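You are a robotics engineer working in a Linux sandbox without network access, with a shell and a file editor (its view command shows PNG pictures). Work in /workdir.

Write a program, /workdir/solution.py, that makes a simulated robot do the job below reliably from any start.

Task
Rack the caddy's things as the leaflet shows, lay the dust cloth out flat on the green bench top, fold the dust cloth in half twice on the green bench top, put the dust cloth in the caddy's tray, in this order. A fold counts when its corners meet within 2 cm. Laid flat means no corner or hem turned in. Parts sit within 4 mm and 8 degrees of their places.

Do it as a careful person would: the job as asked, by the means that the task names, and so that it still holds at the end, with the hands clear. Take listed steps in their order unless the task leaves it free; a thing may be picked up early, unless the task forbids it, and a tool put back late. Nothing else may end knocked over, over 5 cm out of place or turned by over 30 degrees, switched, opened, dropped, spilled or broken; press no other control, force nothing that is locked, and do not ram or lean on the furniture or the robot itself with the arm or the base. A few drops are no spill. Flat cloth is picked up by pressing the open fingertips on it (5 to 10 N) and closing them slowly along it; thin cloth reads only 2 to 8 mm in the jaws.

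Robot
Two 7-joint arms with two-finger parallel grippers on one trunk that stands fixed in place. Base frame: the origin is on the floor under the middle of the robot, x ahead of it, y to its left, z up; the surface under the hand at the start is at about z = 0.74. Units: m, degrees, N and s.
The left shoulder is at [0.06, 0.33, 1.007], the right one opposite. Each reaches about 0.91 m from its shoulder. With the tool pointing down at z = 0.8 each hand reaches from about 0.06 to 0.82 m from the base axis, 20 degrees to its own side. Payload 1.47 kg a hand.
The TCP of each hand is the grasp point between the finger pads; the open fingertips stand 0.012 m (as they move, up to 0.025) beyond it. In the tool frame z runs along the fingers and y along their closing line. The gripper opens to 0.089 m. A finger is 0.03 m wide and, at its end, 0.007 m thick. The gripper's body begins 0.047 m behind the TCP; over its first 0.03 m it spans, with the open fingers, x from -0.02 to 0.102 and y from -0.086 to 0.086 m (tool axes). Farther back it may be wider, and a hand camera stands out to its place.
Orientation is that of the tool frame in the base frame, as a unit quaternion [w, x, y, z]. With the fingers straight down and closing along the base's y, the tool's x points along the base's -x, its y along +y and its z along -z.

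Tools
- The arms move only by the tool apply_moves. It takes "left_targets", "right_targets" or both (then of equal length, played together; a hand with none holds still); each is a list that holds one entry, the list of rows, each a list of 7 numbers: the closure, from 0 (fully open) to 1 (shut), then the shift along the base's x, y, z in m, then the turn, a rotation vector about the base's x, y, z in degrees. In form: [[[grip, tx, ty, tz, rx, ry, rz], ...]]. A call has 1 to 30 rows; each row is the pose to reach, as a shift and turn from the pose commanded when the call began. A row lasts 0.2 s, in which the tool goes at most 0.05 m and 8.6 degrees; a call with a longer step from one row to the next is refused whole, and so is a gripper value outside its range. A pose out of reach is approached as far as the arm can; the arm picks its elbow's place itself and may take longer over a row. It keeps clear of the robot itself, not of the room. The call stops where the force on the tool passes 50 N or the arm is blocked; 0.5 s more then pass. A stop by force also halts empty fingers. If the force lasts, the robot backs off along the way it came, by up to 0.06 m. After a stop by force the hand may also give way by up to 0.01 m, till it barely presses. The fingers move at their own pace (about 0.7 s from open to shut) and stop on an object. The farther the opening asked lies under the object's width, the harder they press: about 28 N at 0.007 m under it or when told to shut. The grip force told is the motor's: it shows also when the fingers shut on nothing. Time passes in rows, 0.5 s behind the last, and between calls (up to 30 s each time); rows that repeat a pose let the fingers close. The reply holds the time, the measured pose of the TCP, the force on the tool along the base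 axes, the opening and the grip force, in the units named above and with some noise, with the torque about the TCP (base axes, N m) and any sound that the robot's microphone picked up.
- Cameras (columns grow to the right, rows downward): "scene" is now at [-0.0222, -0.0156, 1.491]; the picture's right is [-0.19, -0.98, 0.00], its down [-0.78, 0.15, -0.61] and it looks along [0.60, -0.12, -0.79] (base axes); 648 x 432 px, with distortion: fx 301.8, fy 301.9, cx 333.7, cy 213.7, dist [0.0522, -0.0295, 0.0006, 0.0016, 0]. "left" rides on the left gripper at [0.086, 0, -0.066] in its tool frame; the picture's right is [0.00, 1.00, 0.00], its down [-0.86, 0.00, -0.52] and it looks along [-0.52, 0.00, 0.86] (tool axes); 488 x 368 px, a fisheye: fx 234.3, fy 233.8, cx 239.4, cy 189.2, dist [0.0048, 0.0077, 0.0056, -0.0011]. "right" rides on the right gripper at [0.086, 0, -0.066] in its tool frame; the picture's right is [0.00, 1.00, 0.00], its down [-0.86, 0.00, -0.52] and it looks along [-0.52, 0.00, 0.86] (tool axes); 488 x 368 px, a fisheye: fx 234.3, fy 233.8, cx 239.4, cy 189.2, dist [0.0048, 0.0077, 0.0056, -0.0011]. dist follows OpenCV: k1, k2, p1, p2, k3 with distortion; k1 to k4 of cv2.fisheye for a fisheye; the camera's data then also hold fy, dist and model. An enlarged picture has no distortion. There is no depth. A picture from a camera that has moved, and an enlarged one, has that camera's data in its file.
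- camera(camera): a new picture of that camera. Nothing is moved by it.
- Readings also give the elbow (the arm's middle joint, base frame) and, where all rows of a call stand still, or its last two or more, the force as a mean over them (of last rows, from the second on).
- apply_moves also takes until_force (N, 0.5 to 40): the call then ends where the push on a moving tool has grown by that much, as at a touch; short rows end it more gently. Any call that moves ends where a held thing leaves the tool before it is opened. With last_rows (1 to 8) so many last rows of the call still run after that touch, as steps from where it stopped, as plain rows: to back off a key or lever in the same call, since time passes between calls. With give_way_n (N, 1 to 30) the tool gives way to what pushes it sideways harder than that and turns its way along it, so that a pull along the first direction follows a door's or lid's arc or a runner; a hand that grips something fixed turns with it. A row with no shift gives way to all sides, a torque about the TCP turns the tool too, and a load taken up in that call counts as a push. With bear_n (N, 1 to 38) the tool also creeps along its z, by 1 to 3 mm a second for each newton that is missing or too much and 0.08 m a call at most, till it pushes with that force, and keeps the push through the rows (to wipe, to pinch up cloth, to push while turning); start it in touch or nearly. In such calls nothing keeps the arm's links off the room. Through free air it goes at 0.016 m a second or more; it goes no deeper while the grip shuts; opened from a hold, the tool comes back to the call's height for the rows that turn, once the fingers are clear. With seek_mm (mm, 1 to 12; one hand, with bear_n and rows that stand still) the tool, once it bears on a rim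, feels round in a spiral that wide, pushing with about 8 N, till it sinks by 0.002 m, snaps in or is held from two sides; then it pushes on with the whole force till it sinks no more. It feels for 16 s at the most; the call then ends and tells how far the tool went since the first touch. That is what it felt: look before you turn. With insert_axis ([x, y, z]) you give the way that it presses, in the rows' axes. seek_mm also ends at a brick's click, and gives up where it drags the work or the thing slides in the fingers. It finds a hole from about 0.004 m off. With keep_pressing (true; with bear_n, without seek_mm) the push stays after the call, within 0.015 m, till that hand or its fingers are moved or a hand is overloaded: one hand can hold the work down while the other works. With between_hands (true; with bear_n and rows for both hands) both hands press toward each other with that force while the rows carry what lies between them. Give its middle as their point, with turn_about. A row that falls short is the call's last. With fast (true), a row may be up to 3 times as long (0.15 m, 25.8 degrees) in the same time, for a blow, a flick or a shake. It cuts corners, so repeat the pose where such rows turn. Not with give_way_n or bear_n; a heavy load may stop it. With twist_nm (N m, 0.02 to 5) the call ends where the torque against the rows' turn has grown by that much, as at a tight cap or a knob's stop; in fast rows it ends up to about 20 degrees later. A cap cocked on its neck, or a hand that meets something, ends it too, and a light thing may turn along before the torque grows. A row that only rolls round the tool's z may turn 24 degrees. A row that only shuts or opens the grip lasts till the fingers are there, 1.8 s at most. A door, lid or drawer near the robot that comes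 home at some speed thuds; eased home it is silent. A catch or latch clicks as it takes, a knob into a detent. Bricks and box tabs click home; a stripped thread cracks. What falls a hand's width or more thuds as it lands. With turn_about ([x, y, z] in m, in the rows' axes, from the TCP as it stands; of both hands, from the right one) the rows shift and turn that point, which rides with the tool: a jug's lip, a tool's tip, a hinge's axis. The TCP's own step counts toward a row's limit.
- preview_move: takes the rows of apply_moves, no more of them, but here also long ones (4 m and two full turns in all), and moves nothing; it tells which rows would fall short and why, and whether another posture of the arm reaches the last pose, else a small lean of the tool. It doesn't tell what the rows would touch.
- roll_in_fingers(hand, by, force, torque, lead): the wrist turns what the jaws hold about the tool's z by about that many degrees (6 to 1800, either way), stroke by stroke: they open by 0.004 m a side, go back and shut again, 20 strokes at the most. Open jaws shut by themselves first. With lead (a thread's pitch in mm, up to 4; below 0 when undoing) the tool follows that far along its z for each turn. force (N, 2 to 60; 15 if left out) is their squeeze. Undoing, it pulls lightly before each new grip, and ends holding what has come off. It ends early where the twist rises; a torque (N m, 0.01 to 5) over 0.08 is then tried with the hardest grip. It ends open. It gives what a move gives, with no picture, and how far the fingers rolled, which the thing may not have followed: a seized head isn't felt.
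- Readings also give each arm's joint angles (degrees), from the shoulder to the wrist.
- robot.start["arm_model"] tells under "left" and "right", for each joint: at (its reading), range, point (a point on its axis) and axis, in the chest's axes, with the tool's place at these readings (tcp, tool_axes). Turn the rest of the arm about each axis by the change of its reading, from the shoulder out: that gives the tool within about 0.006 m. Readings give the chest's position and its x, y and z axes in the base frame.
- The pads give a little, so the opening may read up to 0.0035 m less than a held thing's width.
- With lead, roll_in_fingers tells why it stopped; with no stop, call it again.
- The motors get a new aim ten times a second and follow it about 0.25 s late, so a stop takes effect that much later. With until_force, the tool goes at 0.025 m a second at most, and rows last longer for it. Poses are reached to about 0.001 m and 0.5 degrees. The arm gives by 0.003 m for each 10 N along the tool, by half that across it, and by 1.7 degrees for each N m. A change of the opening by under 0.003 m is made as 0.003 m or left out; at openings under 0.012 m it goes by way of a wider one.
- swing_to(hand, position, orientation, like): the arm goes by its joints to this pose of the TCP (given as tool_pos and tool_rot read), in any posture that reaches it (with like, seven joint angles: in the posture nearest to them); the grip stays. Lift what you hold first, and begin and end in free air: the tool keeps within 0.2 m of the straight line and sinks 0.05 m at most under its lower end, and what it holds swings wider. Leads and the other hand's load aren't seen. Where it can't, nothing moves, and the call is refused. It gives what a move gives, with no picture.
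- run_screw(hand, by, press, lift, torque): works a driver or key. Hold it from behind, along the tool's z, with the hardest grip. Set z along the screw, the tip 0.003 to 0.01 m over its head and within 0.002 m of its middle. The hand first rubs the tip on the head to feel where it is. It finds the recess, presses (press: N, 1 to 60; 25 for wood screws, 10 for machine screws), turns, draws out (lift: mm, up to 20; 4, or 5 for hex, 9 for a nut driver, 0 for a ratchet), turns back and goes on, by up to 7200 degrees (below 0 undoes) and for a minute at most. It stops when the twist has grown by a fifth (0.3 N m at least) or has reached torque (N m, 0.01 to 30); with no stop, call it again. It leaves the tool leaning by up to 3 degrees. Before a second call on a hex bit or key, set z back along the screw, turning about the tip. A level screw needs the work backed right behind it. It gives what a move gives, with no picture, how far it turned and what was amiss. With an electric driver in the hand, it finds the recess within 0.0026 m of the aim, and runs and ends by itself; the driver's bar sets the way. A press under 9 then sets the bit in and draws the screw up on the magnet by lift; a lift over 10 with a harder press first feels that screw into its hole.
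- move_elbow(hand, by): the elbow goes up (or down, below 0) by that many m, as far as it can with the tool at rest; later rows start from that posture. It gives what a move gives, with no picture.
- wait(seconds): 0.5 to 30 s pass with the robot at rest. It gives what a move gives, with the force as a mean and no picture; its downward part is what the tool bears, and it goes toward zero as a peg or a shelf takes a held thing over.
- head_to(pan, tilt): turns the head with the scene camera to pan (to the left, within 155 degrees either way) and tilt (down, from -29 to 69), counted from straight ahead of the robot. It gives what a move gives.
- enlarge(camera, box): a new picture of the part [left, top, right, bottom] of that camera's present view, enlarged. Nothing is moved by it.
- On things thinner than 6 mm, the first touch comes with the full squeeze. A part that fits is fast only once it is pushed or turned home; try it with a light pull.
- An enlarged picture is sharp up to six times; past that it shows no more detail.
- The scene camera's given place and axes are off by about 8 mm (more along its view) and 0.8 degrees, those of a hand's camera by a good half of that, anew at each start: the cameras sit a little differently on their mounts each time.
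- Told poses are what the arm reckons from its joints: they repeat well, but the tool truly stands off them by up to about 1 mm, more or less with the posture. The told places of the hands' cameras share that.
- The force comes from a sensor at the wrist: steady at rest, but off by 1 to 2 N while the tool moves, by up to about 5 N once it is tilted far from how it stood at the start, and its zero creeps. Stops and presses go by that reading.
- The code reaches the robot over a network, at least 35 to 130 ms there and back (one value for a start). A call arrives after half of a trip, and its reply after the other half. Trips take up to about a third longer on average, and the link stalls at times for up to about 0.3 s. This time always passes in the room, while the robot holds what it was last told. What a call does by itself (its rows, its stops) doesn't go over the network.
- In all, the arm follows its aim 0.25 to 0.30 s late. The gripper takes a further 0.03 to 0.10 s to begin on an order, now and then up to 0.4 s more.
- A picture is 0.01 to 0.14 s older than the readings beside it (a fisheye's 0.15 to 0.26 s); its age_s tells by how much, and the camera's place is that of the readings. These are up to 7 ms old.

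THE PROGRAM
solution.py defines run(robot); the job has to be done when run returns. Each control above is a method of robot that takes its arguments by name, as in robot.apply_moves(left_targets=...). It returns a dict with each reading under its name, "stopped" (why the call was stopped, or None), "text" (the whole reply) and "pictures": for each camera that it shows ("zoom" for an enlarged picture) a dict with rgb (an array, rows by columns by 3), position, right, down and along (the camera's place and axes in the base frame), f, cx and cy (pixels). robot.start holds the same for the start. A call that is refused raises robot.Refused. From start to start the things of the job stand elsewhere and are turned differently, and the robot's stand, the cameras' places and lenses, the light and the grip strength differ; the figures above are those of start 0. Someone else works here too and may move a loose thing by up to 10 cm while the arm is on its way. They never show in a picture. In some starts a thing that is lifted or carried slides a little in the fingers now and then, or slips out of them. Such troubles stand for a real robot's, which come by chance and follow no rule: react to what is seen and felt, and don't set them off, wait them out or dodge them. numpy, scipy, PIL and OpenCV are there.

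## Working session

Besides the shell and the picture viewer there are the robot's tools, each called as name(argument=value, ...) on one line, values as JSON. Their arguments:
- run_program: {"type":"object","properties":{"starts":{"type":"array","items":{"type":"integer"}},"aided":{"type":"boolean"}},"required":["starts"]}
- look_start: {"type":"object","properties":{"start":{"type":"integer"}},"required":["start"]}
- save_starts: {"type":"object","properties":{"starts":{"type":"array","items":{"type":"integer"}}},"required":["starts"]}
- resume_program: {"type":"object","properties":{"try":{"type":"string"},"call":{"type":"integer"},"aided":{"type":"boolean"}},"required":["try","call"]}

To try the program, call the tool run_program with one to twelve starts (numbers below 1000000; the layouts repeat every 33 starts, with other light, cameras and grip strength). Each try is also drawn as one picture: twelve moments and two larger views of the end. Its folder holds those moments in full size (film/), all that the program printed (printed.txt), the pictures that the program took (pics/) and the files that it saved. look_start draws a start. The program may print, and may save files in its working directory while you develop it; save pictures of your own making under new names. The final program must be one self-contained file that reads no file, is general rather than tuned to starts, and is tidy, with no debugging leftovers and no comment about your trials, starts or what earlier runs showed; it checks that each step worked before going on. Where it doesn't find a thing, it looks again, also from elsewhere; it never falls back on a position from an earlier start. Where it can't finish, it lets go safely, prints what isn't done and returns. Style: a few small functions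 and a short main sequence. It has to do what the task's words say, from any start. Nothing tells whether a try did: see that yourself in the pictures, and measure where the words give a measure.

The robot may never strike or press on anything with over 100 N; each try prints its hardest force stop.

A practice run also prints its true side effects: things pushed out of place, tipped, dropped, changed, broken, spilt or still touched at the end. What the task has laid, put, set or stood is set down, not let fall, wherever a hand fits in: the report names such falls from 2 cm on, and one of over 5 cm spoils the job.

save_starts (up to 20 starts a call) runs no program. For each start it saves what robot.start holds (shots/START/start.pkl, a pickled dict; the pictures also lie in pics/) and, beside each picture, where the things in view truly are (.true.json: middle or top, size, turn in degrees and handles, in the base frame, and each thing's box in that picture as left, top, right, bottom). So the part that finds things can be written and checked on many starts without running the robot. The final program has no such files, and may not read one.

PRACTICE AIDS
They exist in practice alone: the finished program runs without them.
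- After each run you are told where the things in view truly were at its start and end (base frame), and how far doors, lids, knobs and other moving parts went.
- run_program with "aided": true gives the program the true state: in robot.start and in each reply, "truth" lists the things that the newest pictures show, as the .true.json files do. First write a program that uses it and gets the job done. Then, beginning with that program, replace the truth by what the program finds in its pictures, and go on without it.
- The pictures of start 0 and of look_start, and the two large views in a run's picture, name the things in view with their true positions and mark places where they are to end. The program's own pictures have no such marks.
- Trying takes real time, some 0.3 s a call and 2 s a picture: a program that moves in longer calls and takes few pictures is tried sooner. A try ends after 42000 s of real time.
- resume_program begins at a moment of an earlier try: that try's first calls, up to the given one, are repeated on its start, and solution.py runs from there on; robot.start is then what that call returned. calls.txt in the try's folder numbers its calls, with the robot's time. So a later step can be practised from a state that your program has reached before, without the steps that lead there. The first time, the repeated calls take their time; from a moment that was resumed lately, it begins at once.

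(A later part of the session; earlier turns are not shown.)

```bash
cd /workdir; for s in 495 497 500 504 507 509 511 513 516 519 522 526; do echo "== $s"; grep -A4 "K s1" runs/044_start$s/log.txt | grep true | cut -c1-110 | head -3; grep -E "K pushed|K lifted|K laid|INTRAY" runs/044_start$s/log.txt | cut -c1-110; done; grep -hE "SHORT|STOPPED" runs/044_*/log.txt | cut -c1-120
```

```text
== 495
  K s1 true [[12, 55, 1], [11, 46, 3], [21, 48, 46], [25, 48, 43]] top 0.786 open 0.25 spread 15
  K free true [[11, 57, 1], [10, 48, 3], [20, 52, 4], [16, 61, 6]] top 0.769 open 0.26 spread 14
   true [[11, 57, 1], [10, 48, 3], [20, 52, 4], [15, 61, 6]] top 0.766 open 0.27 spread 14
  K pushed true [[-22, 56, -6], [-24, 46, -1], [-14, 51, 4], [-19, 60, 6]] top 0.767 open 0.26 spread 15
  K lifted true [[50, -7, 374], [51, -16, 376], [54, -10, 368], [55, -3, 375]] top 1.119 open 0.1 spread 14
K laid t 451.5 true [[-75, -57, 38], [-67, -55, 41], [-72, -53, 32], [-79, -53, 40]] top 0.791 open 0.2 spread
INTRAY t 461.0 true [[-76, -109, 1], [-65, -106, 3], [-75, -96, 3], [-84, -100, 6]] top 0.786 open 0.22 spread
== 497
  K s1 true [[18, 13, 1], [13, 3, 3], [17, -7, 44], [20, -5, 43]] top 0.784 open 0.26 spread 20
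  K free true [[19, 14, 1], [15, 4, 2], [12, 9, 4], [11, 7, 7]] top 0.769 open 0.27 spread 11
   true [[19, 14, 1], [15, 4, 2], [12, 9, 4], [11, 6, 7]] top 0.767 open 0.28 spread 11
  K pushed true [[-12, 11, 1], [-15, 1, 3], [-19, 6, 4], [-21, 3, 7]] top 0.766 open 0.28 spread 12
  K lifted true [[48, -50, 359], [50, -59, 364], [50, -53, 368], [50, -58, 374]] top 1.116 open 0.1 spread 9
K laid t 474.2 true [[62, -84, 23], [51, -76, 32], [50, -83, 37], [51, -78, 42]] top 0.789 open 0.24 spread 23
INTRAY t 482.3 true [[78, -85, 1], [79, -73, 3], [83, -79, 4], [84, -74, 6]] top 0.771 open 0.27 spread 13
== 500
  K s1 true [[15, 169, 1], [12, 160, 3], [21, 162, 47], [26, 161, 43]] top 0.787 open 0.27 spread 14
  K free true [[16, 170, 1], [12, 160, 3], [16, 177, 1], [19, 171, 5]] top 0.768 open 0.27 spread 17
   true [[16, 169, 1], [12, 160, 3], [16, 177, 1], [19, 171, 5]] top 0.764 open 0.27 spread 17
  K pushed true [[-22, 163, -2], [-24, 153, -1], [-23, 170, -3], [-21, 165, 5]] top 0.764 open 0.27 spread 17
  K lifted true [[51, 102, 371], [51, 92, 374], [51, 110, 375], [53, 104, 374]] top 1.117 open 0.1 spread 18
K laid t 446.3 true [[56, -78, 33], [56, -64, 35], [55, -83, 36], [54, -76, 36]] top 0.784 open 0.25 spread 18
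INTRAY t 454.6 true [[87, -76, 1], [85, -64, 3], [87, -81, 2], [83, -75, 6]] top 0.776 open 0.27 spread 18
== 504
  K s1 true [[15, 103, 1], [12, 91, 3], [19, 93, 46], [23, 94, 43]] top 0.786 open 0.25 spread 12
  K free true [[16, 103, 1], [12, 90, 3], [13, 98, 7], [15, 101, 6]] top 0.771 open 0.25 spread 14
   true [[17, 103, 1], [13, 91, 3], [25, 105, 6], [28, 108, 6]] top 0.771 open 0.26 spread 23
  K pushed true [[-24, 97, -3], [-26, 85, 0], [-15, 101, 6], [-14, 105, 6]] top 0.772 open 0.26 spread 23
  K lifted true [[50, 35, 374], [50, 23, 377], [53, 42, 368], [55, 45, 369]] top 1.117 open 0.11 spread 23
K laid t 468.5 true [[-57, 72, 37], [-55, 60, 40], [-54, 78, 32], [-52, 81, 33]] top 0.786 open 0.21 spread 22
INTRAY t 478.4 true [[-88, 75, 1], [-88, 62, 3], [-77, 80, 1], [-77, 84, 2]] top 0.784 open 0.23 spread 25
== 507
  K s1 true [[15, 37, 1], [14, 28, 3], [19, 19, 48], [23, 19, 45]] top 0.788 open 0.25 spread 20
  K free true [[16, 38, 1], [14, 28, 3], [13, 25, 4], [18, 31, 4]] top 0.768 open 0.25 spread 13
   true [[17, 38, 1], [15, 28, 3], [16, 26, 4], [21, 32, 5]] top 0.769 open 0.26 spread 12
  K pushed true [[-21, 35, -6], [-23, 26, -1], [-21, 25, 2], [-17, 32, 4]] top 0.769 open 0.25 spread 10
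  K lifted true [[50, -25, 370], [50, -35, 375], [52, -33, 373], [55, -27, 371]] top 1.118 open 0.1 spread 10
K laid t 461.4 true [[-65, 81, 28], [-53, 74, 35], [-52, 76, 33], [-49, 81, 34]] top 0.783 open 0.22 spread 17
INTRAY t 471.3 true [[-86, 82, 4], [-84, 74, 4], [-82, 77, 8], [-82, 82, 10]] top 0.776 open 0.24 spread 10
== 509
  K s1 true [[15, 142, 1], [14, 134, 3], [25, 127, 46], [28, 131, 44]] top 0.786 open 0.27 spread 18
  K free true [[15, 142, 1], [14, 134, 3], [13, 141, 3], [16, 141, 7]] top 0.766 open 0.27 spread 8
   true [[15, 142, 1], [14, 134, 3], [13, 141, 3], [16, 141, 7]] top 0.763 open 0.27 spread 8
  K pushed true [[-23, 141, -6], [-25, 133, -3], [-25, 146, -4], [-26, 141, 5]] top 0.761 open 0.27 spread 13
  K lifted true [[50, 79, 375], [50, 70, 380], [50, 94, 375], [52, 83, 383]] top 1.125 open 0.11 spread 24
K laid t 447.7 true [[-54, 78, 31], [-53, 69, 35], [-54, 93, 30], [-51, 82, 38]] top 0.789 open 0.23 spread 25
INTRAY t 458.0 true [[-83, 77, 1], [-82, 68, 3], [-81, 91, 1], [-82, 83, 8]] top 0.781 open 0.25 spread 23
== 511
  K s1 true [[15, 75, 1], [12, 66, 3], [23, 61, 43], [26, 63, 41]] top 0.783 open 0.25 spread 16
  K free true [[16, 75, 1], [12, 66, 3], [15, 67, 7], [18, 71, 8]] top 0.768 open 0.25 spread 10
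   true [[16, 75, 1], [12, 66, 3], [18, 70, 4], [21, 75, 7]] top 0.766 open 0.26 spread 13
  K pushed true [[-20, 72, 0], [-23, 63, 1], [-18, 68, 5], [-15, 73, 7]] top 0.767 open 0.26 spread 13
  K lifted true [[51, 11, 372], [52, 2, 378], [54, 8, 373], [56, 13, 372]] top 1.118 open 0.11 spread 12
K laid t 474.7 true [[-81, -55, 32], [-69, -54, 37], [-75, -52, 33], [-80, -50, 31]] top 0.785 open 0.22 sprea
INTRAY t 483.1 true [[-80, -85, 1], [-70, -84, 3], [-76, -80, 7], [-81, -78, 11]] top 0.779 open 0.24 spread 1
== 513
  K s1 true [[12, 136, 1], [11, 127, 3], [22, 125, 46], [26, 128, 44]] top 0.786 open 0.25 spread 16
  K free true [[11, 140, 1], [11, 131, 3], [20, 128, 7], [16, 140, 2]] top 0.768 open 0.25 spread 15
   true [[12, 140, 1], [11, 131, 3], [28, 137, 5], [28, 148, 5]] top 0.764 open 0.26 spread 24
  K pushed true [[-22, 135, -6], [-23, 127, 0], [-6, 135, 3], [-8, 146, 2]] top 0.766 open 0.27 spread 24
  K lifted true [[53, 73, 376], [54, 64, 378], [59, 75, 362], [63, 86, 365]] top 1.118 open 0.11 spread 24
K laid t 497.0 true [[55, -68, 35], [54, -60, 37], [50, -71, 21], [46, -81, 23]] top 0.783 open 0.21 spread 27
INTRAY t 506.5 true [[88, -65, 1], [85, -57, 4], [67, -71, 3], [66, -83, 5]] top 0.78 open 0.23 spread 33
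== 516
  K s1 true [[21, 147, 1], [18, 138, 3], [22, 130, 46], [27, 131, 42]] top 0.786 open 0.26 spread 17
  K free true [[22, 147, 1], [19, 138, 2], [14, 135, 3], [19, 138, 5]] top 0.767 open 0.26 spread 14
   true [[23, 147, 1], [20, 138, 2], [18, 136, 3], [23, 139, 5]] top 0.767 open 0.26 spread 12
  K pushed true [[-19, 143, 1], [-21, 134, 2], [-22, 132, 4], [-19, 137, 5]] top 0.769 open 0.25 spread 11
  K lifted true [[55, 84, 367], [55, 75, 370], [56, 74, 372], [57, 77, 373]] top 1.115 open 0.1 spread 10
K laid t 465.2 true [[-60, 86, 29], [-53, 76, 33], [-52, 76, 35], [-51, 80, 35]] top 0.784 open 0.24 spread 14
INTRAY t 473.8 true [[-83, 86, 1], [-82, 76, 3], [-83, 73, 4], [-84, 77, 8]] top 0.767 open 0.27 spread 14
== 519
  K s1 true [[12, 126, 1], [11, 117, 3], [21, 109, 43], [25, 111, 40]] top 0.783 open 0.25 spread 20
  K free true [[12, 126, 1], [12, 117, 3], [17, 118, 4], [23, 124, 5]] top 0.772 open 0.25 spread 13
   true [[12, 126, 1], [12, 117, 3], [17, 119, 3], [22, 125, 5]] top 0.768 open 0.25 spread 13
  K pushed true [[-23, 124, -5], [-23, 115, -1], [-21, 117, 2], [-18, 125, 6]] top 0.768 open 0.25 spread 11
  K lifted true [[48, 64, 370], [50, 56, 372], [51, 57, 371], [54, 66, 370]] top 1.117 open 0.11 spread 11
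K laid t 491.5 true [[-59, 80, 32], [-56, 71, 34], [-55, 73, 33], [-53, 80, 35]] top 0.785 open 0.24 spread 9
INTRAY t 501.0 true [[-87, 79, 1], [-87, 70, 3], [-84, 72, 4], [-84, 80, 7]] top 0.776 open 0.25 spread 11
== 522
  K s1 true [[15, 194, 1], [12, 185, 3], [20, 182, 46], [24, 184, 44]] top 0.786 open 0.24 spread 13
  K free true [[15, 194, 1], [12, 185, 3], [10, 194, 3], [15, 195, 4]] top 0.774 open 0.25 spread 10
   true [[15, 194, 1], [12, 185, 3], [10, 195, 2], [14, 196, 4]] top 0.766 open 0.25 spread 11
  K pushed true [[-13, 194, 1], [-16, 184, 2], [-21, 191, 3], [-19, 195, 5]] top 0.765 open 0.26 spread 11
  K lifted true [[52, 134, 362], [51, 124, 367], [51, 131, 375], [52, 135, 374]] top 1.119 open 0.1 spread 11
K laid t 490.8 true [[54, -81, 27], [54, -71, 33], [54, -77, 41], [53, -82, 40]] top 0.791 open 0.23 spread 14
INTRAY t 499.8 true [[81, -78, 1], [82, -68, 3], [87, -72, 4], [84, -78, 7]] top 0.781 open 0.25 spread 11
== 526
  K s1 true [[13, 174, 1], [10, 160, 3], [21, 165, 47], [24, 163, 45]] top 0.787 open 0.24 spread 16
  K free true [[14, 174, 1], [11, 160, 3], [13, 171, 3], [18, 171, 7]] top 0.772 open 0.24 spread 14
   true [[13, 174, 1], [10, 160, 3], [17, 178, 1], [23, 180, 4]] top 0.767 open 0.25 spread 24
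  K pushed true [[-19, 172, 0], [-22, 157, 1], [-19, 172, 1], [-16, 176, 4]] top 0.767 open 0.25 spread 20
  K lifted true [[49, 110, 371], [50, 96, 374], [51, 112, 373], [52, 116, 371]] top 1.119 open 0.1 spread 20
K laid t 616.2 true [[-77, -56, 33], [-62, -55, 35], [-77, -55, 34], [-80, -53, 32]] top 0.788 open 0.22 sprea
INTRAY t 624.4 true [[-77, -84, 1], [-61, -84, 3], [-76, -83, 3], [-80, -79, 5]] top 0.779 open 0.24 spread 20
SHORT right pinch [  0.53    0.107   0.782 101.012  -5.016  29.823   0.   ] 0.009 1 [16.9, 39.3, 22.3, 100.6, 25.6, 32.9
SHORT left pinch [  0.583   0.006   0.772 -90.486   0.567  -0.083   0.   ] 0.008 0 [15.5, 41.2, 20.3, 91.2, -17.2, 50.7,
SHORT right pinch [ 0.515  0.314  0.782 92.942 -0.948 30.508  0.   ] 0.01 1 [42.5, 61.9, 13.9, 60.8, 14.4, 37.5, -55.9]
SHORT right pinch [  0.651   0.17    0.787 104.908 -10.162  41.235   0.   ] 0.01 1 [18.8, 73.8, 27.5, 43.2, 17.8, 57.9, 
SHORT right pinch [ 0.587  0.227  0.782 78.303  6.607 29.903  0.   ] 0.009 1 [39.1, 53.9, 6.4, 74.6, 25.2, 29.4, -56.2]
SHORT right pinch [ 0.518  0.247  0.784 90.923  0.002 30.254  0.   ] 0.008 1 [41.3, 49.6, 8.4, 81.0, 28.2, 31.1, -67.1]
SHORT right grip_hem [ 0.45   0.11   0.742 90.    50.354  0.     0.   ] 0.009 1 [16.6, 49.2, 51.9, 116.5, -110.2, 72.5, 
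STOPPED stopped in row 5 (right hand): the held thing left the tool; the commanded pose is now the measured one
SHORT right pinch [ 0.642  0.177  0.782 89.58   0.849 30.251  0.   ] 0.009 1 [24.8, 62.1, 18.7, 60.5, 12.6, 42.9, -66.3]
STOPPED stopped in row 5 (right hand): the held thing left the tool; the commanded pose is now the measured one
SHORT right pinch [ 0.551  0.251  0.782 84.875  3.166 30.389  0.   ] 0.009 1 [42.2, 53.4, 5.7, 74.8, 28.1, 31.6, -61.5]
STOPPED stopped in row 5 (right hand): the held thing left the tool; the commanded pose is now the measured one
SHORT right pinch [  0.567   0.23    0.783 103.886  -6.902  29.55    0.   ] 0.008 0 [26.4, 62.4, 25.8, 61.6, 6.8, 46.4, 
```

```bash
cd /workdir; cat dev/src/c_caddy.py; cat dev/src/g_job.py
```

```text
# ------------------------------------------------- the caddy and its things
# The caddy's frame has its origin in the middle of the tray and y toward the rack.

TRAY_Z, RACK_Z, WALL_Z, PIN_Z = 0.746, 0.766, 0.776, 0.811
WELL = 0.022  # its radius
CADDY_MIDDLE = np.array([0, 0.057])
CADDY_CORNERS = np.array([(-0.118, -0.118), (0.118, -0.118), (0.118, 0.232), (-0.118, 0.232)])
CADDY_EDGES = np.vstack([
    side_edges([(-0.118, 0.115), *CADDY_CORNERS[:2], (0.118, 0.115)], WALL_Z, 20),
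    side_edges([(0.118, 0.125), *CADDY_CORNERS[2:], (-0.118, 0.125)], RACK_Z, 16),
    box_edges((0, 0), (0.112, 0.112), WALL_Z, 20, hole=True),
    box_edges((0.03, 0.2033), (0.0285, 0.0135), RACK_Z, 6, hole=True),
    *(round_edges((x, 0.1468), WELL, RACK_Z, 24, hole=True) for x in (-0.072, 0, 0.072))])
CADDY_WALLS = box_edges((0, 0), (0.115, 0.115), WALL_Z, 21)
CADDY_COLUMNS = np.array([(-0.036, 0.2033, 0.012, PIN_Z), (-0.09, 0.2033, 0.004, PIN_Z), (0.09, 0.2033, 0.004, PIN_Z),
                          *((x, y, 0.003, WALL_Z) for x, y in CADDY_WALLS[:, :2]),  # x, y, radius, top
                          *((x, 0.174, 0.062, RACK_Z) for x in (-0.06, 0, 0.06))])


@dataclass(eq=False)
class Thing:
    name: str
    colour: tuple      # of its top
    edges: np.ndarray  # of its top
    width: float
    height: float
    squeeze: float     # how far under its width the jaws are asked to close
    place: tuple       # in the caddy's frame
    seat: float        # the height of its foot when racked
    entry: float       # the height at which its foot meets the rack
    round: bool = True

    @property
    def radius(self):
        return self.width / 2 if self.round else 0.029

    @property
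    def turns(self):
        """The turns of the hand at which it can be held."""
        return range(0, 360, 5 if self.round else 180)

    def shading(self, rgb):
        return likeness(rgb, self.colour, 0.22) * rgb.sum(axis=-1) * (80 / sum(self.colour))


TAPE = np.vstack([round_edges((0, 0), 0.0234, 0, 36), round_edges((0, 0), 0.0146, 0, 18, hole=True)])
SLEEVE = np.vstack([round_edges((0, 0), 0.0177, 0, 36), round_edges((0, 0), 0.008, 0, 18, hole=True)])
POT, SPONGE = round_edges((0, 0), 0.0204, 0, 36), box_edges((0, 0), (0.024, 0.009), 0, 12)
THINGS = [  # in the leaflet's order
    Thing("yellow tape", (175, 149, 49), TAPE, 0.048, 0.024, 0.005, (-0.036, 0.2033), RACK_Z, PIN_Z),
    Thing("purple tape", (105, 77, 103), TAPE, 0.048, 0.024, 0.005, (-0.036, 0.2033), RACK_Z + 0.024, PIN_Z),
    Thing("sponge", (176, 148, 47), SPONGE, 0.024, 0.075, 0.011, (0.03, 0.2033), TRAY_Z, RACK_Z, round=False),
    Thing("sleeve", (158, 151, 116), SLEEVE, 0.035, 0.1, 0.014, (0.09, 0.2033), RACK_Z, PIN_Z),
    Thing("sleeve", (158, 151, 116), SLEEVE, 0.035, 0.1, 0.014, (-0.09, 0.2033), RACK_Z, PIN_Z),
    Thing("blue pot", (91, 101, 129), POT, 0.042, 0.056, 0.005, (-0.072, 0.1468), TRAY_Z, RACK_Z),
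    Thing("green pot", (83, 119, 63), POT, 0.042, 0.056, 0.005, (0, 0.1468), TRAY_Z, RACK_Z),
    Thing("red pot", (155, 70, 56), POT, 0.042, 0.056, 0.005, (0.072, 0.1468), TRAY_Z, RACK_Z)]


def woodiness(rgb):
    return rgb @ np.array([1, -0.5, -0.3], np.float32)


def search_caddy(view, centre, half):
    """The caddy's rough frame within half of centre."""
    points = grid(centre, np.add(half, 0.25), 0.004)
    score, yaw = match_edges(woodiness(view.plan(points, 0.772)), points, CADDY_EDGES, np.arange(-180, 180, 3))
    best = np.unravel_index(score.argmax(), score.shape)
    return np.r_[points[best], yaw[best]]


def fit_caddy(view, guess):
    """The caddy's frame in this view, or None."""
    frame, _, share = fit_edges([view], woodiness, CADDY_EDGES, guess, (6, 3, 2))
    if share < 0.5:
        frame, _, share = fit_edges([view], woodiness, CADDY_EDGES, search_caddy(view, guess[:2], 0.12), (8, 6, 3, 2))
    return frame if share > 0.4 else None


def find_top(view, thing, z, centre, half, avoid=(), least=0.35):
    """The thing's top (x, y, yaw, z) within half of centre, or None unless this share of its edges shows."""
    points = grid(centre, half + 0.035, 0.0015)
    edges = thing.edges + [0, 0, z, 0, 0]
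    score, yaw = match_edges(thing.shading(view.plan(points, z)), points, edges, range(0, 1 if thing.round else 180, 4))
    score[abs(points - centre).max(axis=2) > half] = 0
    for spot in avoid:
        score[distance(points, spot[:2]) < 0.033] = 0
    best = np.unravel_index(score.argmax(), score.shape)
    frame, _, share = fit_edges([view], thing.shading, edges, np.r_[points[best], yaw[best]], (4, 3, 2))
    return np.r_[frame, z] if score[best] > 0.45 and share > least else None


class Survey:
    """The caddy's frame, its racked things and where the loose ones stand, from one view.

    What was racked before counts as racked unless it is seen elsewhere.
    """

    def __init__(self, view, frame, racked_before):
        self.frame, self.loose = frame, {}
        self.racked = [thing for thing in THINGS if self._seated(view, thing)]
        if THINGS[1] in self.racked:  # the purple tape hides the yellow one that bears it
            self.racked = list(dict.fromkeys([THINGS[0], *self.racked]))
        for thing in sorted(THINGS, key=racked_before.__contains__):
            if thing not in self.racked:
                self._seek(view, thing, [placed(t.place, frame) for t in (thing, *self.racked, *racked_before)])
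        self.seen = len(self.racked) + len(self.loose)
        self.racked += [thing for thing in racked_before if thing not in (*self.racked, *self.loose)]

    def _seated(self, view, thing):
        place = placed(thing.place, self.frame)
        top = find_top(view, thing, thing.seat + thing.height, place, 0.006, least=0.55)
        return top is not None and distance(top[:2], place) < 0.005

    def _seek(self, view, thing, taken):
        """Looks for the thing in the tray and, if it is too wide for the wells, on the rack."""
        middle = placed(CADDY_MIDDLE, self.frame)
        for floor in (TRAY_Z, RACK_Z):
            spot = find_top(view, thing, floor + thing.height, middle, 0.2, [*taken, *self.loose.values()])
            if spot is not None:
                on_rack = thing.radius > WELL and turned(spot[:2] - self.frame[:2], -self.frame[2])[1] > 0.112
                if on_rack == (floor == RACK_Z):
                    self.loose[thing] = spot
                    return

    def follow(self, frame):
        """Takes note that the caddy, with all in it, now stands at this frame."""
        turn = frame[2] - self.frame[2]
        self.loose = {thing: np.r_[frame[:2] + turned(spot[:2] - self.frame[:2], turn), spot[2] + turn, spot[3]]
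                      for thing, spot in self.loose.items()}
        self.frame = frame

    def obstacles(self, apart_from=(0, 0), by=0.015):
        """Upright columns (x, y, radius, top) that the hand has to miss."""
        columns = np.array([
            *np.c_[placed(CADDY_COLUMNS[:, :2], self.frame), CADDY_COLUMNS[:, 2:]],
            *((*placed(t.place, self.frame), t.radius, t.seat + t.height) for t in self.racked),
            *((*spot[:2], t.radius, spot[3]) for t, spot in self.loose.items())])
        return columns[distance(columns[:, :2], apart_from) > by]


def overview(frame, yaw):
    return in_reach("right", Pose(*placed((0, 0.04), frame) - 0.016 * unit(yaw), 0.95, yaw))


def find_caddy(rig):
    """The caddy's rough frame, from the head."""
    rig.park("right")
    frame = search_caddy(rig.view("scene"), (0.62, -0.3), (0.25, 0.5))
    rig.swing("right", overview(frame, bearing("right", frame[:2])))
    return frame


def calibrate(rig, guess):
    """Finds how the right camera sits on its mount, from three sides; gives the caddy's frame."""
    views = []
    for turn in (0, -80, 80):
        rig.move({"right": overview(guess, bearing("right", guess[:2]) + turn)}, rest=1)
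        views.append(rig.view("right"))
    guess = search_caddy(views[0], guess[:2], 0.12)
    frame, mount, share = fit_edges(views, woodiness, CADDY_EDGES, guess, (10, 6, 4, 3, 2), 0.004)
    if share < 0.5:
        raise Failed("the caddy was not found")
    rig.mounts["right"] = mount
    return frame


def survey_caddy(rig, guess, racked=()):
    """Looks at the caddy from one side after another, till all its things are accounted for."""
    surveys = []
    for turn in (0, 180, 90, 270):
        yaw = wrap(guess[2], bearing("right", guess[:2]), 180) + turn
        yaw = bearing("right", guess[:2]) + np.clip(wrap(yaw - bearing("right", guess[:2])), -150, 150)
        rig.move({"right": overview(guess, yaw)}, rest=1)
        view = rig.view("right")
        frame = fit_caddy(view, guess)
        guess = find_caddy(rig) if frame is None else frame
        if frame is not None:
            surveys.append(Survey(view, frame, racked))
            racked = surveys[-1].racked
            if surveys[-1].seen == len(THINGS):
                break
    if not surveys:
        raise Failed("the caddy was not found")
    return max(surveys, key=lambda survey: (len(survey.racked) + len(survey.loose), survey.seen))


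# ------------------------------------------------------------------ the job

def clear_zone(rig, survey, edge):
    """Makes room for the spread cloth between its heap and the caddy; gives that zone and the new survey."""
    caddy_limit = placed(CADDY_CORNERS, survey.frame)[:, 1].max() + CLOTH / 2 + 0.05
    y = min(find_heap(rig, edge).rim[:, 1].min() - CLOTH / 2 - 0.045, np.clip(caddy_limit, -0.05, 0))
    survey = slide_caddy(rig, survey, survey.frame[:2] - max(caddy_limit - y, 0) * LEFT)
    zone = Zone(bench_edge(look_down(rig, np.array([edge + 0.15, y])), y), y)
    push_back_leaflet(rig, zone)
    return zone, survey


def fold_twice(rig, zone, outline):
    """Folds the spread cloth; gives the outline of the packet."""
    pinch_middle(rig, outline)
    fold_again(rig, zone, fold_once(rig, zone))
    withdraw(rig)
    return see_packet(rig, zone)


def stow_packet(rig, zone, survey):
    """Lays the folded cloth in the caddy's tray; gives the survey made before."""
    survey = survey_caddy(rig, survey.frame, survey.racked)
    lift_packet(rig, draw_to_edge(rig, zone))
    carry_packet(rig, survey)
    lay_packet(rig, survey.frame)
    tray = survey.frame[:2]
    laid = Outline(look_down(rig, tray, bearing("right", tray)), tray, 0.105, TRAY_Z + 0.005, survey.frame[2])
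    if laid.area < 0.15 * CLOTH ** 2:
        raise Failed("the cloth does not lie in the tray")
    return survey


def do_job(rig):
    """Does the steps one after another, pausing after each."""
    rig.park("left")
    rig.call("head_to", pan=0, tilt=50)
    survey = survey_caddy(rig, calibrate(rig, find_caddy(rig)))
    home, edge = survey.frame[:2], bench_edge(rig.view("scene"), 0)
    survey = rack_things(rig, survey, edge)
    yield
    zone, survey = clear_zone(rig, survey, edge)
    outline = spread_cloth(rig, zone)
    yield
    fold_twice(rig, zone, outline)
    yield
    survey = stow_packet(rig, zone, survey)
    yield
    slide_caddy(rig, survey, home)
    yield


def run(robot):
    rig = Rig(robot)
    to_do = ["rack the things", "lay the cloth flat", "fold it twice", "put it in the tray", "slide the caddy back"]
    try:
        for _ in do_job(rig):
            to_do.pop(0)
    except Exception as failure:
        print(f"Stopped, because {failure}. Not done: {', '.join(to_do)}.")
        with suppress(Failed):
            set_down(rig)
    for hand in SIDE:
        with suppress(Failed):
            rig.park(hand)
```

```bash
cd /workdir; cat dev/src/d_rack.py; tail -22 runs/044_start526/calls.txt | cut -c1-200; grep -i -E "someone|moved|trouble" runs/044_start526/printed.txt | head
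```

```text
# ------------------------------------------------- sliding the caddy, racking

GRIP_DEPTH = 0.015  # of the fingertips under a thing's top
HOVER_Z = 0.89
HEADROOM = 0.018  # under a carried thing, which may slide down in the fingers
NUDGES = 0.0015 * np.array([(0, 0), (1, 0), (-1, 0), (0, 1), (0, -1),
                            (1, 1), (-1, 1), (-1, -1), (1, -1), (2, 0), (-2, 0)])


def gaps(pose, obstacles, load=None):
    """How far each part of the upright hand, and its load, is beside and over each column."""
    jaw = pose.width / 2
    parts = [(0, 0.015, 0.015, jaw + 0.012), (0.02, 0.015, 0.015, jaw + 0.02), (0.04, 0.02, 0.02, jaw + 0.035),
             (0.071, 0.02, 0.102, 0.086), (0.1, 0.04, 0.11, 0.086)]  # height over the tips, back, front, side
    if load:
        parts.append((GRIP_DEPTH - load.height, load.radius, load.radius, load.width / 2))
    rise, back, front, side = np.array(parts).T[..., None]
    x, y = turned(obstacles[:, :2] - pose.xy, -pose.yaw).T
    beside = np.hypot(x - x.clip(-back, front), y - y.clip(-side, side)) - obstacles[:, 2]
    return beside, pose.z + rise - obstacles[:, 3]


def clearance(pose, obstacles):
    return np.maximum(*gaps(pose, obstacles)).min()


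def clearest(pose, turns, obstacles, like):
    """The pose, turned so that the hand has room and then so that its yaw is near like."""
    poses = [pose.but(yaw=wrap(pose.yaw + turn, bearing("right", pose.xy))) for turn in turns]
    return max((p for p in poses if abs(p.yaw - bearing("right", p.xy)) < 168),
               key=lambda p: min(clearance(p, obstacles), 0.012) - 1e-5 * abs(p.yaw - like))


def wall_hold(survey, shift):
    """A free hold on the tray's wall from which a pull by shift turns the caddy least."""
    def cost(pose):
        arm = pose.xy - placed(CADDY_MIDDLE, survey.frame)
        room = min(clearance(pose, survey.obstacles()[len(CADDY_COLUMNS):]), 0.008)
        out_of_reach = sum(not reaches("right", pose.moved(part * shift, 0.06)) for part in (0, 0.3, 1))
        return abs(arm @ unit(heading(shift) + 90)) - 20 * room + out_of_reach

    plain = (CADDY_WALLS[:, 1] < 0.09) & (abs(CADDY_WALLS[:, :2]).min(axis=1) < 0.09)  # off the rack and the corners
    return min((Pose(*wall[:2], 0.762, heading(wall[3:]) + turn, width=0.022)
                for wall in edges_at(CADDY_WALLS[plain], survey.frame) for turn in (-90, 90)), key=cost)


def slide_caddy(rig, survey, goal):
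    """Slides the caddy, unturned, till its origin is at the goal; gives the survey made there."""
    for _ in range(4):
        shift = goal - survey.frame[:2]
        if distance(shift, 0) < 0.012:
            return survey
        hold = wall_hold(survey, shift)
        rig.move({"right": [in_reach("right", hold.but(z=HOVER_Z + 0.02))]}, rest=1)
        frame = fit_caddy(rig.view("right"), survey.frame)
        if frame is not None and distance(frame[:2], survey.frame[:2]) < 0.004:
            rig.move({"right": [hold.moved(up=0.06), hold.moved(up=0.022)]})
            if not rig.move({"right": hold}, until_force=5):
                rig.grip("right", 0)
                if rig.holds("right", 0.008):
                    rig.move({"right": hold.but(width=0).moved(shift)}, step=0.012)
            rig.let_go("right", hold.width, HOVER_Z + 0.02)
        survey = survey_caddy(rig, survey.frame + np.r_[rig.pose("right").xy - hold.xy, 0], survey.racked)
    raise Failed("the caddy could not be slid to its place")


def racking_spot(survey, edge):
    """The nearest spot, nearer or to the right, where the upright hand reaches all over the caddy."""
    places = placed([thing.place for thing in THINGS], survey.frame)
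    spots = np.vstack([places, *(spot[:2] for spot in survey.loose.values())])

    def cost(shift):
        too_far = distance(spots + shift, SHOULDER["right"][:2]).max() - 0.685
        overhang = edge - shift[0] - min(placed(CADDY_MIDDLE, survey.frame)[0] - 0.08, places[:, 0].min() + 0.02)
        return distance(shift, 0) + 10 * max(too_far, 0) + 20 * max(overhang, 0)

    return survey.frame[:2] + min(-grid((0.15, 0.15), 0.15, 0.005).reshape(-1, 2), key=cost)


def free_hold(thing, spot, obstacles, like):
    hold = Pose(*spot[:2], spot[3] - GRIP_DEPTH, spot[2], width=thing.width + 0.014)
    return clearest(hold, thing.turns, obstacles, like)


def make_room(rig, thing, hold, obstacles):
    """Draws a hemmed-in tape by its top to a spot nearby where the fingers fit round it."""
    def merit(shift):
        way = np.linspace(hold.xy, hold.xy + shift, 4)[1:, None]
        overlap = thing.radius - np.min(distance(way, obstacles[:, :2]) - obstacles[:, 2])
        room = clearance(free_hold(thing, (*way[-1, 0], 0, hold.z + GRIP_DEPTH), obstacles, hold.yaw), obstacles)
        return min(room, 0.006) - max(overlap, 0) - 0.03 * distance(shift, 0)

    shift = max((length * unit(angle) for length in (0.015, 0.03, 0.045) for angle in range(0, 360, 20)), key=merit)
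    start = clearest(hold.but(width=0.024).moved(up=GRIP_DEPTH), range(0, 360, 10), obstacles, hold.yaw)
    draw(rig, {"right": start.moved(shift)}, {"right": shift})
    rig.move({"right": rig.pose("right").but(z=HOVER_Z)})


def take(rig, thing, survey):
    """Picks the thing up; tells whether that worked."""
    spot = survey.loose[thing]
    top, obstacles = spot[3], survey.obstacles(spot[:2])
    hold = free_hold(thing, spot, obstacles, rig.pose("right").yaw)
    if top < WALL_Z and clearance(hold, obstacles) < 0:
        make_room(rig, thing, hold, obstacles)
        return False
    rig.move({"right": in_reach("right", hold.moved(-CAMERA_OFFSET * unit(hold.yaw)).but(z=HOVER_Z))}, rest=1)
    seen = find_top(rig.view("right"), thing, top, spot[:2], 0.01)
    if seen is None or distance(seen[:2], spot[:2]) > 0.008:
        return False
    hold = hold.but(x=seen[0], y=seen[1], yaw=hold.yaw if thing.round else wrap(seen[2], hold.yaw, 180))
    rig.move({"right": [hold.but(z=HOVER_Z), hold.but(z=top + 0.012)]})
    if not rig.move({"right": hold}, until_force=5):
        rig.grip("right", thing.width - thing.squeeze)
        if rig.holds("right", thing.width):
            return True
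    rig.let_go("right", hold.width, HOVER_Z)
    return False


def carry(rig, thing, end, survey):
    """Carries the held thing to over this pose, on the way that lets it stay lowest."""
    start, obstacles = rig.pose("right").moved(up=0.015), survey.obstacles(survey.loose[thing][:2])

    def lift_at(pose):
        beside, over = gaps(pose, obstacles, thing)
        return np.max(HEADROOM - over, where=beside < 0.006, initial=0)

    def way(via):
        poses = [Pose(*p).but(z=start.z) for p in (*np.linspace(start, via, 9), *np.linspace(via, end, 9)[1:])]
        lifts = np.maximum.accumulate([0, *map(lift_at, poses[1:]), end.z - start.z])
        return [p.moved(up=lift) for k, p in enumerate(poses) for lift in lifts[k:k + 2]]

    def cost(poses):
        return distance(np.diff(poses, axis=0)[:, :2], 0) @ (np.array(poses)[1:, 2] - start.z + 0.03) ** 3

    vias = [start.but(x=x, y=y, yaw=yaw) for x, y in grid((start.xy + end.xy) / 2, 0.09, 0.0125).reshape(-1, 2)
            for yaw in np.linspace(start.yaw, end.yaw, 3) if reaches("right", Pose(x, y, end.z, yaw))]
    poses = min(map(way, vias), key=cost)
    rig.move({"right": [p for p, q in zip(poses, [None, *poses]) if p != q]}, step=0.025, rest=1)


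def insert(rig, thing, seat):
    """Lowers the held thing into its place, feeling round for the hole or pin; tells whether it went in."""
    entry = seat.moved(up=thing.entry - thing.seat)
    rim = entry.z + 0.003
    for nudge in turned(NUDGES, seat.yaw):
        if not rig.holds("right", thing.width):
            return False
        now = rig.pose("right")
        rig.move({"right": [now.moved(up=0.004), entry.moved(nudge).but(z=min(now.z + 0.004, entry.z + HEADROOM))]})
        if not rig.move({"right": entry.moved(nudge, -0.006)}, step=0.002, until_force=3):
            rig.move({"right": seat.moved(nudge, -0.002)}, until_force=6)
        if rig.pose("right").z < min(rim - 0.0085, seat.z + 0.02):
            return True
        rim = rig.pose("right").z
        if rim > entry.z + 0.005:  # it has slid in the fingers
            break
    return False


def over_place(rig, thing, survey):
    """Carries the held thing to over its place; gives the pose in which it will sit there."""
    for _ in range(3):
        now, place = rig.pose("right"), placed(thing.place, survey.frame)
        seat = Pose(*place, thing.seat + thing.height - GRIP_DEPTH, survey.frame[2], width=thing.width + 0.01)
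        seat = clearest(seat, thing.turns, survey.obstacles(place), now.yaw).but(width=now.width)
        carry(rig, thing, seat.moved(up=thing.entry - thing.seat + HEADROOM), survey)
        frame = fit_caddy(rig.view("right"), survey.frame)
        shift = np.zeros(2) if frame is None else placed(thing.place, frame) - place
        if distance(shift, 0) < 0.006:
            break
        survey.follow(frame)
    return seat.moved(0.7 * shift)


def put(rig, thing, survey):
    """Sets the held thing down in its place or, failing that, back where it stood; tells whether it went in."""
    grasp = rig.pose("right")
    seated = insert(rig, thing, over_place(rig, thing, survey))
    if not seated and rig.holds("right", thing.width):
        back = grasp.moved(survey.loose[thing][:2] - grasp.xy)
        carry(rig, thing, back.moved(up=HEADROOM), survey)
        rig.move({"right": back.moved(up=-0.012)}, step=0.002, until_force=3)
    rig.let_go("right", thing.width + 0.01, HOVER_Z)
    return seated


def rack_things(rig, survey, edge):
    """Racks the things in the leaflet's order; gives the last survey."""
    for _ in range(3 * len(THINGS)):
        survey = slide_caddy(rig, survey, racking_spot(survey, edge))
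        thing = next((thing for thing in THINGS if thing not in survey.racked), None)
        if thing is None:
            return survey
        if thing not in survey.loose:
            raise Failed(f"the {thing.name} was not found")
        seated = take(rig, thing, survey) and put(rig, thing, survey)
        survey = survey_caddy(rig, survey.frame, survey.racked + [thing] * seated)
    raise Failed("not all things could be racked")
332 629.0 s camera
333 630.5 s apply_moves
334 632.0 s apply_moves
335 633.3 s apply_moves
336 639.7 s apply_moves
337 641.1 s apply_moves
338 642.5 s apply_moves
339 645.8 s apply_moves
340 645.8 s camera
341 651.1 s apply_moves
342 651.2 s camera
343 652.8 s apply_moves
344 654.3 s apply_moves
345 655.5 s apply_moves
346 657.4 s apply_moves
347 658.8 s apply_moves
348 660.2 s apply_moves
349 663.5 s apply_moves
350 663.5 s camera
351 665.6 s swing_to
352 669.0 s swing_to
353 669.1 s camera
```

```bash
cd /workdir; cat dev/src/a_base.py
```

```text
"""Racks the paint caddy's things, then spreads, folds and stows the dust cloth.

Lengths are in metres and angles in degrees, in the base frame unless said otherwise.
"""
import re
from contextlib import suppress
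from dataclasses import dataclass
from typing import NamedTuple

import cv2
import numpy as np
from scipy.ndimage import map_coordinates
from scipy.spatial.transform import Rotation

BENCH_Z = 0.74
OPEN = 0.089
TIP = 0.0245  # from the TCP to the ends of the shut fingers
CAMERA_OFFSET = 0.086  # from the fingers to the hand's camera
SIDE = {"left": 1, "right": -1}
SHOULDER = {"left": np.array([0.06, 0.33, 1.007]), "right": np.array([0.06, -0.33, 1.007])}


class Failed(Exception):
    """A step did not work."""


# ------------------------------------------------------------------ geometry

def unit(angle):
    return np.array([np.cos(np.radians(angle)), np.sin(np.radians(angle))])


def heading(vector):
    return np.degrees(np.arctan2(vector[1], vector[0]))


def wrap(angle, about=0.0, period=360.0):
    return (angle - about + period / 2) % period - period / 2 + about


def distance(a, b):
    return np.linalg.norm(np.subtract(a, b), axis=-1)


def turned(points, angle):
    return np.asarray(points) @ np.array([unit(angle), unit(angle + 90)])


def placed(points, frame):
    """Points given in a frame (x, y, yaw), in the base frame."""
    return turned(points, frame[2]) + frame[:2]


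class Pose(NamedTuple):
    """A hand: its fingertips, the side its camera is on, the way its fingers lean, its opening."""
    x: float
    y: float
    z: float
    yaw: float
    lean_x: float = 0.0
    lean_y: float = 0.0
    width: float = OPEN

    @property
    def xy(self):
        return np.array(self[:2])

    @property
    def rotation(self):
        lean = Rotation.from_rotvec([self.lean_y, -self.lean_x, 0], degrees=True)
        return lean * Rotation.from_euler("xz", [180, self.yaw], degrees=True)

    @property
    def tcp(self):
        return self[:3] - self.rotation.apply([0, 0, TIP])

    def but(self, **changes):
        return self._replace(**changes)

    def moved(self, xy=(0, 0), up=0.0):
        return self.but(x=self.x + xy[0], y=self.y + xy[1], z=self.z + up)

    def leaning(self, lean):
        return self.but(lean_x=self.lean_x + lean[0], lean_y=self.lean_y + lean[1])


def between(start, end, share):
    return Pose(*np.add(start, share * np.subtract(end, start)))


def bearing(hand, xy):
    return heading(xy - SHOULDER[hand][:2])


def reaches(hand, pose):
    """Whether the arm can stretch or fold to this pose without winding up its wrist."""
    axis = pose.rotation.apply([0, 0, 1])
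    wrist = pose.tcp - 0.247 * axis - SHOULDER[hand]
    stretch = np.hypot(wrist @ axis, np.linalg.norm(np.cross(wrist, axis)) - 0.076)
    return 0.18 < stretch < 0.635 and abs(wrap(pose.yaw - bearing(hand, pose.xy))) < 168


def in_reach(hand, pose, way=None, headroom=0.0):
    """The pose, leaning outward or inward (or along way) no more than reaching it takes."""
    way = unit(bearing(hand, pose.xy)) if way is None else way
    leans = (pose.leaning(angle * way) for angle in sorted(range(-30, 60, 2), key=abs))
    return next((p for p in leans if reaches(hand, p.moved(up=headroom))), pose.leaning(45 * way))


# -------------------------------------------------------------------- robot

class Rig:
    """The robot, moved by absolute poses, with what is known about its cameras."""

    def __init__(self, robot):
        self.robot = robot
        self.readings = dict(robot.start)
        self.widths = dict.fromkeys(SIDE, OPEN)
        self.mounts = {camera: np.zeros(6) for camera in ("scene", *SIDE)}
        self.gains = {}

    def call(self, tool, **arguments):
        try:
            reply = getattr(self.robot, tool)(**arguments)
        except self.robot.Refused as refusal:
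            raise Failed(f"{tool} was refused: {refusal}") from None
        self.readings.update(reply)
        return reply

    def pose(self, hand):
        rotation = Rotation.from_quat(np.roll(self.readings[hand + "_tool_rot"], -1))
        fingers = rotation.apply([0, 0, 1])
        tip = self.readings[hand + "_tool_pos"] + TIP * fingers
        lean = unit(heading(fingers)) * np.degrees(np.arctan2(np.hypot(*fingers[:2]), -fingers[2]))
        upright = Rotation.from_rotvec([-lean[1], lean[0], 0], degrees=True) * rotation
        yaw = wrap(heading(upright.apply([1, 0, 0])), bearing(hand, tip[:2]))
        return Pose(*tip, yaw, *lean, self.widths[hand])

    def gap(self, hand):
        return self.readings[hand + "_gripper_width"]

    def presses(self, hand):
        return self.readings[hand + "_grip_force"] > 1.5

    def holds(self, hand, width):
        """Whether the jaws press on something about this wide."""
        return self.presses(hand) and 0.6 * width < self.gap(hand) < width + 0.003

    def empty(self, hand):
        """Whether the fingers have shut on nothing."""
        return self.gap(hand) < 0.0006

    def move(self, paths, step=0.044, turn=8.0, rest=0, roll=False, resumes=12, **options):
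        """Leads each hand through its pose or list of poses. Tells whether until_force ended it.

        A hand never turns its camera toward its own shoulder, unless roll asks for the shortest turns.
        """
        keys = np.stack([np.vstack([self.pose(hand), path]) for hand, path in paths.items()], axis=1)
        for k, hand in enumerate(paths):
            yaws = [wrap(key[3], bearing(hand, key[:2])) for key in keys[:, k]]
            keys[:, k, 3] = np.unwrap(yaws, period=360) if roll else yaws
        rows = []
        for a, b in zip(keys, keys[1:]):
            count = max(1, distance(a[:, :3], b[:, :3]).max() / step, distance(a[:, 3:6], b[:, 3:6]).max() / turn)
            rows += list(np.linspace(a, b, int(np.ceil(count)) + 1)[1:])
        rows += [keys[-1]] * rest
        origin = keys[0]
        while rows:
            count = next((n for n, row in enumerate(rows) if n == 30 or abs(row - origin)[:, 3].max() > 160), len(rows))
            stop = self._play(list(paths), origin, rows[:count], options) or ""
            if "left the tool" in stop and resumes:  # callers check their grip once the move is over
                left = np.array(rows[int(re.search(r"row (\d+)", stop)[1]) - 1:])
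                return self.move(dict(zip(paths, left.swapaxes(0, 1))), step, turn, 0, roll, resumes - 1, **options)
            if "as much as was asked" in stop:
                return True
            if stop:
                raise Failed(stop)
            origin, rows = rows[count - 1], rows[count:]
        return False

    def _play(self, hands, origin, rows, options):
        targets = {}
        for k, hand in enumerate(hands):
            start, poses = Pose(*origin[k]), [Pose(*row[k]) for row in rows]
            targets[hand + "_targets"] = [np.array([
                [np.clip(1 - p.width / OPEN, 0, 1), *(p.tcp - start.tcp),
                 *(p.rotation * start.rotation.inv()).as_rotvec(degrees=True)] for p in poses]).tolist()]
            self.widths[hand] = poses[-1].width
        return self.call("apply_moves", **targets, **options)["stopped"]

    def grip(self, hand, width):
        self.move({hand: self.pose(hand).but(width=width)})

    def let_go(self, hand, width, height):
        self.grip(hand, width)
        pose = self.pose(hand)
        self.move({hand: [pose.moved(up=0.03), in_reach(hand, pose.but(z=max(height, pose.z + 0.04)))]})

    def swing(self, hand, pose, like=None):
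        """Goes to the pose by the joints; where the arm finds no way, from higher up and farther out."""
        way = bearing(hand, pose.xy)
        like = like or [-SIDE[hand] * way, 10, 0, 100, 0, 70, SIDE[hand] * wrap(pose.yaw - way)]
        for _ in range(4):
            with suppress(Failed):
                return self.call("swing_to", hand=hand, position=pose.tcp.tolist(), like=[float(a) for a in like],
                                 orientation=np.roll(pose.rotation.as_quat(), 1).tolist())
            self.move({hand: in_reach(hand, self.pose(hand).moved((0, 0.03 * SIDE[hand]), 0.04))})
        raise Failed(f"the {hand} arm found no way")

    def park(self, hand):
        self.swing(hand, Pose(0.22, 0.68 * SIDE[hand], 1.06, 65 * SIDE[hand]))

    def view(self, camera, box=None):
        if box is None:
            picture = self.call("camera", camera=camera)["pictures"][camera]
        else:
            picture = self.call("enlarge", camera=camera, box=box)["pictures"]["zoom"]
        view = View(picture, self.mounts[camera])
        if camera not in self.gains:
            self.gains[camera] = BENCH_COLOUR / bench_colour(view)
        view.rgb *= self.gains[camera]
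        return view
```

```bash
cd /workdir; for r in 034 035 036 037; do echo $r; dev/py st8.py $r | tail -7 | grep -E "^[0-9A-Za-z]+ [FI] "; done; dev/py st8.py 037 | head -12; diff dev/f_cloth_038.py dev/src/f_cloth.py; ls runs/044_start526/pics | tail -6
```

```text
034
B F 6 [ 2.3  9.8 -0.7  3.2  7.8  2.8 14. ] [1.1 1.1 3.3 5.2 2.1 4.1 2.6]
B I 6 [-1.2 10.8  1.2 10.2  4.8  0.2 15.7] [1.1 1.1 2.5 7.2 3.6 6.6 4.4]
H F 6 [ 3.7  9.2 -3.2  1.5  9.2  4.  13.7] [1.4 1.1 2.1 2.4 2.  3.  2.4]
H I 6 [ 1.3  8.7 -1.   5.7  7.2  4.  14.9] [2.1 2.2 1.8 2.2 3.9 6.1 3.3]
035
0 F 12 [ 2.1  9.8 -1.3  4.2  8.2  3.9 14.9] [1.4 1.3 4.7 4.9 2.6 2.9 2.6]
0 I 12 [-1.2 10.1  0.1 10.   6.1  2.7 17.2] [2.1 2.5 4.6 7.5 3.3 6.3 3.4]
036
P F 6 [ 2.5  9.5 -2.   2.8  7.7  3.8 12.7] [0.8 1.  2.7 1.1 2.4 2.8 0.7]
P I 6 [-1.7 11.  -0.3  8.   4.5  4.5 15.9] [1.4 2.2 2.1 3.4 3.3 2.5 3.6]
Q F 6 [ 2.3 10.  -0.7  7.3  6.8  2.2 14.4] [1.4 1.  2.9 4.4 1.5 3.5 1.6]
Q I 6 [-1.5 11.8 -0.8 12.2  5.7  2.  17.8] [1.  2.5 2.4 4.8 2.2 5.7 2. ]
037
L F 4 [ 2.   9.8 -4.8 -1.2  7.5  5.8 15.8] [1.2 0.8 3.3 5.1 0.5 0.8 5. ]
L I 4 [-0.5 10.  -2.2  0.8  5.8  5.8 13.2] [1.5 0.  3.6 4.  2.3 1.3 3. ]
N F 4 [ 2.   9.  -4.5 -1.8  8.   4.  13.4] [0.7 0.7 2.1 1.8 1.9 3.7 2.4]
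N I 4 [-0.2 10.  -1.2  3.5  5.   3.8 12.2] [0.8 1.6 1.9 2.3 2.9 5.4 2. ]
S F 4 [ 5.2 13.   4.2  6.2  4.8 -4.  18.8] [ 3.9  5.5  9.5  5.9  5.9 12.1 10.5]
S I 4 [-1.2 13.2  4.  14.   5.  -6.5 18.9] [ 0.4  6.9  6.5 11.   3.4 14.4 10.5]
037/474 L S 3,10 -1,3 F -1,4 : 4,11 -5,-9 8,5 =24 | I -81,73 : 2,10 -2,-6 8,5 =17 z [1 4 6 9] H16
037/477 L S 1,9 4,1 F 0,2 : 1,9 -1,1 8,6 =11 | I -82,72 : -2,10 2,3 8,7 =15 z [1 3 5 8] H14
037/486 L S 1,10 0,2 F -4,1 : 1,10 -10,5 7,5 =12 | I -81,76 : -1,10 -8,4 4,4 =10 z [1 3 4 7] H11
037/493 L S 2,8 3,3 F -3,2 : 2,9 -3,-2 7,7 =16 | I -82,75 : -1,10 -1,2 3,7 =10 z [1 3 5 6] H11
037/467 N S 2,8 2,2 F 0,1 : 1,8 -1,1 6,6 =9 | I -88,68 : -1,12 2,5 3,7 =13 z [1 3 3 5] H13
037/475 N S 2,8 1,2 F -1,1 : 2,9 -5,-2 7,1 =13 | I -83,71 : 0,11 -2,6 3,-1 =11 z [1 3 4 6] H11
037/481 N S 2,10 1,2 F -4,1 : 2,10 -6,-2 11,9 =15 | I -80,70 : 1,9 -3,0 10,11 =15 z [1 3 5 5] H15
037/488 N S 2,10 2,6 F -2,5 : 3,9 -6,-4 8,0 =16 | I -83,72 : -1,8 -2,3 4,-2 =10 z [1 3 4 7] H10
037/473 S S 4,11 5,6 F -3,-1 : 3,12 -6,4 13,5 =14 | I -88,71 : -2,11 -2,12 10,3 =17 z [1 3 2 4] H18
037/476 S S 9,24 -19,22 F 6,15 : 12,22 19,14 -3,-24 =37 | I -104,44 : -1,25 15,32 1,-30 =37 z [ 7  1  2 23] H37
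037/485 S S 3,10 2,6 F 0,-1 : 3,11 6,9 2,-3 =11 | I -86,76 : -1,9 2,10 3,-6 =10 z [1 3 3 7] H10
037/490 S S 3,7 0,0 F -3,2 : 3,7 -2,-2 7,6 =12 | I -83,74 : -1,8 1,2 6,7 =12 z [1 3 4 6] H12
228c228
<     middles = {hand: (outline.corner(NEAR, side) + outline.corner(FAR, side)) / 2 - 0.001 * AWAY
---
>     middles = {hand: (outline.corner(NEAR, side) + outline.corner(FAR, side)) / 2 - 0.0025 * AWAY
287,290c287,290
<     """Opens the upper finger and draws the lower one out from under the hems."""
<     opened = with_width(rig.pose(hand), 0.03, back)
<     rig.move({hand: opened}, rest=1)
<     rig.move({hand: [opened.moved(x * back, z) for x, z in ((0.015, 0), (0.03, 0.02), (0.035, 0.06))]}, step=0.01)
---
>     """Loosens the fingers and draws them off the hems, which smooths the layers out."""
>     loose = rig.pose(hand).but(width=0.014)
>     rig.move({hand: loose}, rest=1)
>     rig.move({hand: [loose.moved(x * back, z) for x, z in ((0.033, 0), (0.038, 0.02), (0.038, 0.06))]}, step=0.01)
301c301
<         return (*placed(turned(pose.xy - strip[:2], -way) * (1, -1) + spring, strip), BENCH_Z)
---
>         return placed(turned(pose.xy - strip[:2], -way) * (1, -1) + spring, strip)
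303,304c303,305
<     near_goal = Pose(*mirrored(near, (0.005, 0.0015)), 270 + 2 * way, *min(near.lean_x, 38) * unit(2 * way), 0)
<     far_goal = Pose(*mirrored(far, (0, -0.005)), far.yaw - 180, width=0)
---
>     lean = min(near.lean_x, 38) * unit(2 * way)
>     near_goal = Pose(*mirrored(near, (0.001, 0.004)), BENCH_Z + 0.02, 270 + 2 * way, *lean, 0)
>     far_goal = Pose(*mirrored(far, (-0.003, -0.003)), far.z, far.yaw - 180, width=0)
306,307c307,308
<     def pair(share, z, turn):
<         left, right = (between(a, b, share).but(z=BENCH_Z + z, yaw=between(a, b, turn).yaw)
---
>     def pair(share, arch, turn):
>         left, right = (between(a, b, share).moved(up=arch).but(yaw=between(a, b, turn).yaw)
313,314c314,315
<     rise = ((0.02, 0.025, 0.08), (0.1, 0.065, 0.3), (0.25, 0.11, 0.45), (0.5, 0.13, 0.5))
<     fall = ((0.6, 0.125, 0.7), (0.75, 0.103, 0.9), (0.9, 0.06, 1), (0.97, 0.03, 1), (1, 0.016, 1))
---
>     rise = ((0.02, 0.016, 0.08), (0.1, 0.055, 0.3), (0.25, 0.1, 0.45), (0.5, 0.117, 0.5))
>     fall = ((0.6, 0.111, 0.7), (0.75, 0.087, 0.9), (0.9, 0.042, 1), (0.97, 0.013, 1), (1, 0, 1))
318d318
<     free_crease(rig, "right")
319a320
>     free_crease(rig, "right")
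377,378c378,379
<     opened = with_width(rig.pose("right"), 0.034, -back)
<     rig.move({"right": opened}, rest=2)
---
>     opening = [with_width(rig.pose("right"), width, -back) for width in np.linspace(0.012, 0.034, 5)]
>     rig.move({"right": opening}, rest=2)
380c381
<     rig.move({"right": [in_reach("right", opened.moved(x * back, z)) for x, z in away]}, step=0.01)
---
>     rig.move({"right": [in_reach("right", opening[-1].moved(x * back, z)) for x, z in away]}, step=0.01)
386_right.json
386_right.png
394_right.json
394_right.png
397_scene.json
397_scene.png
```

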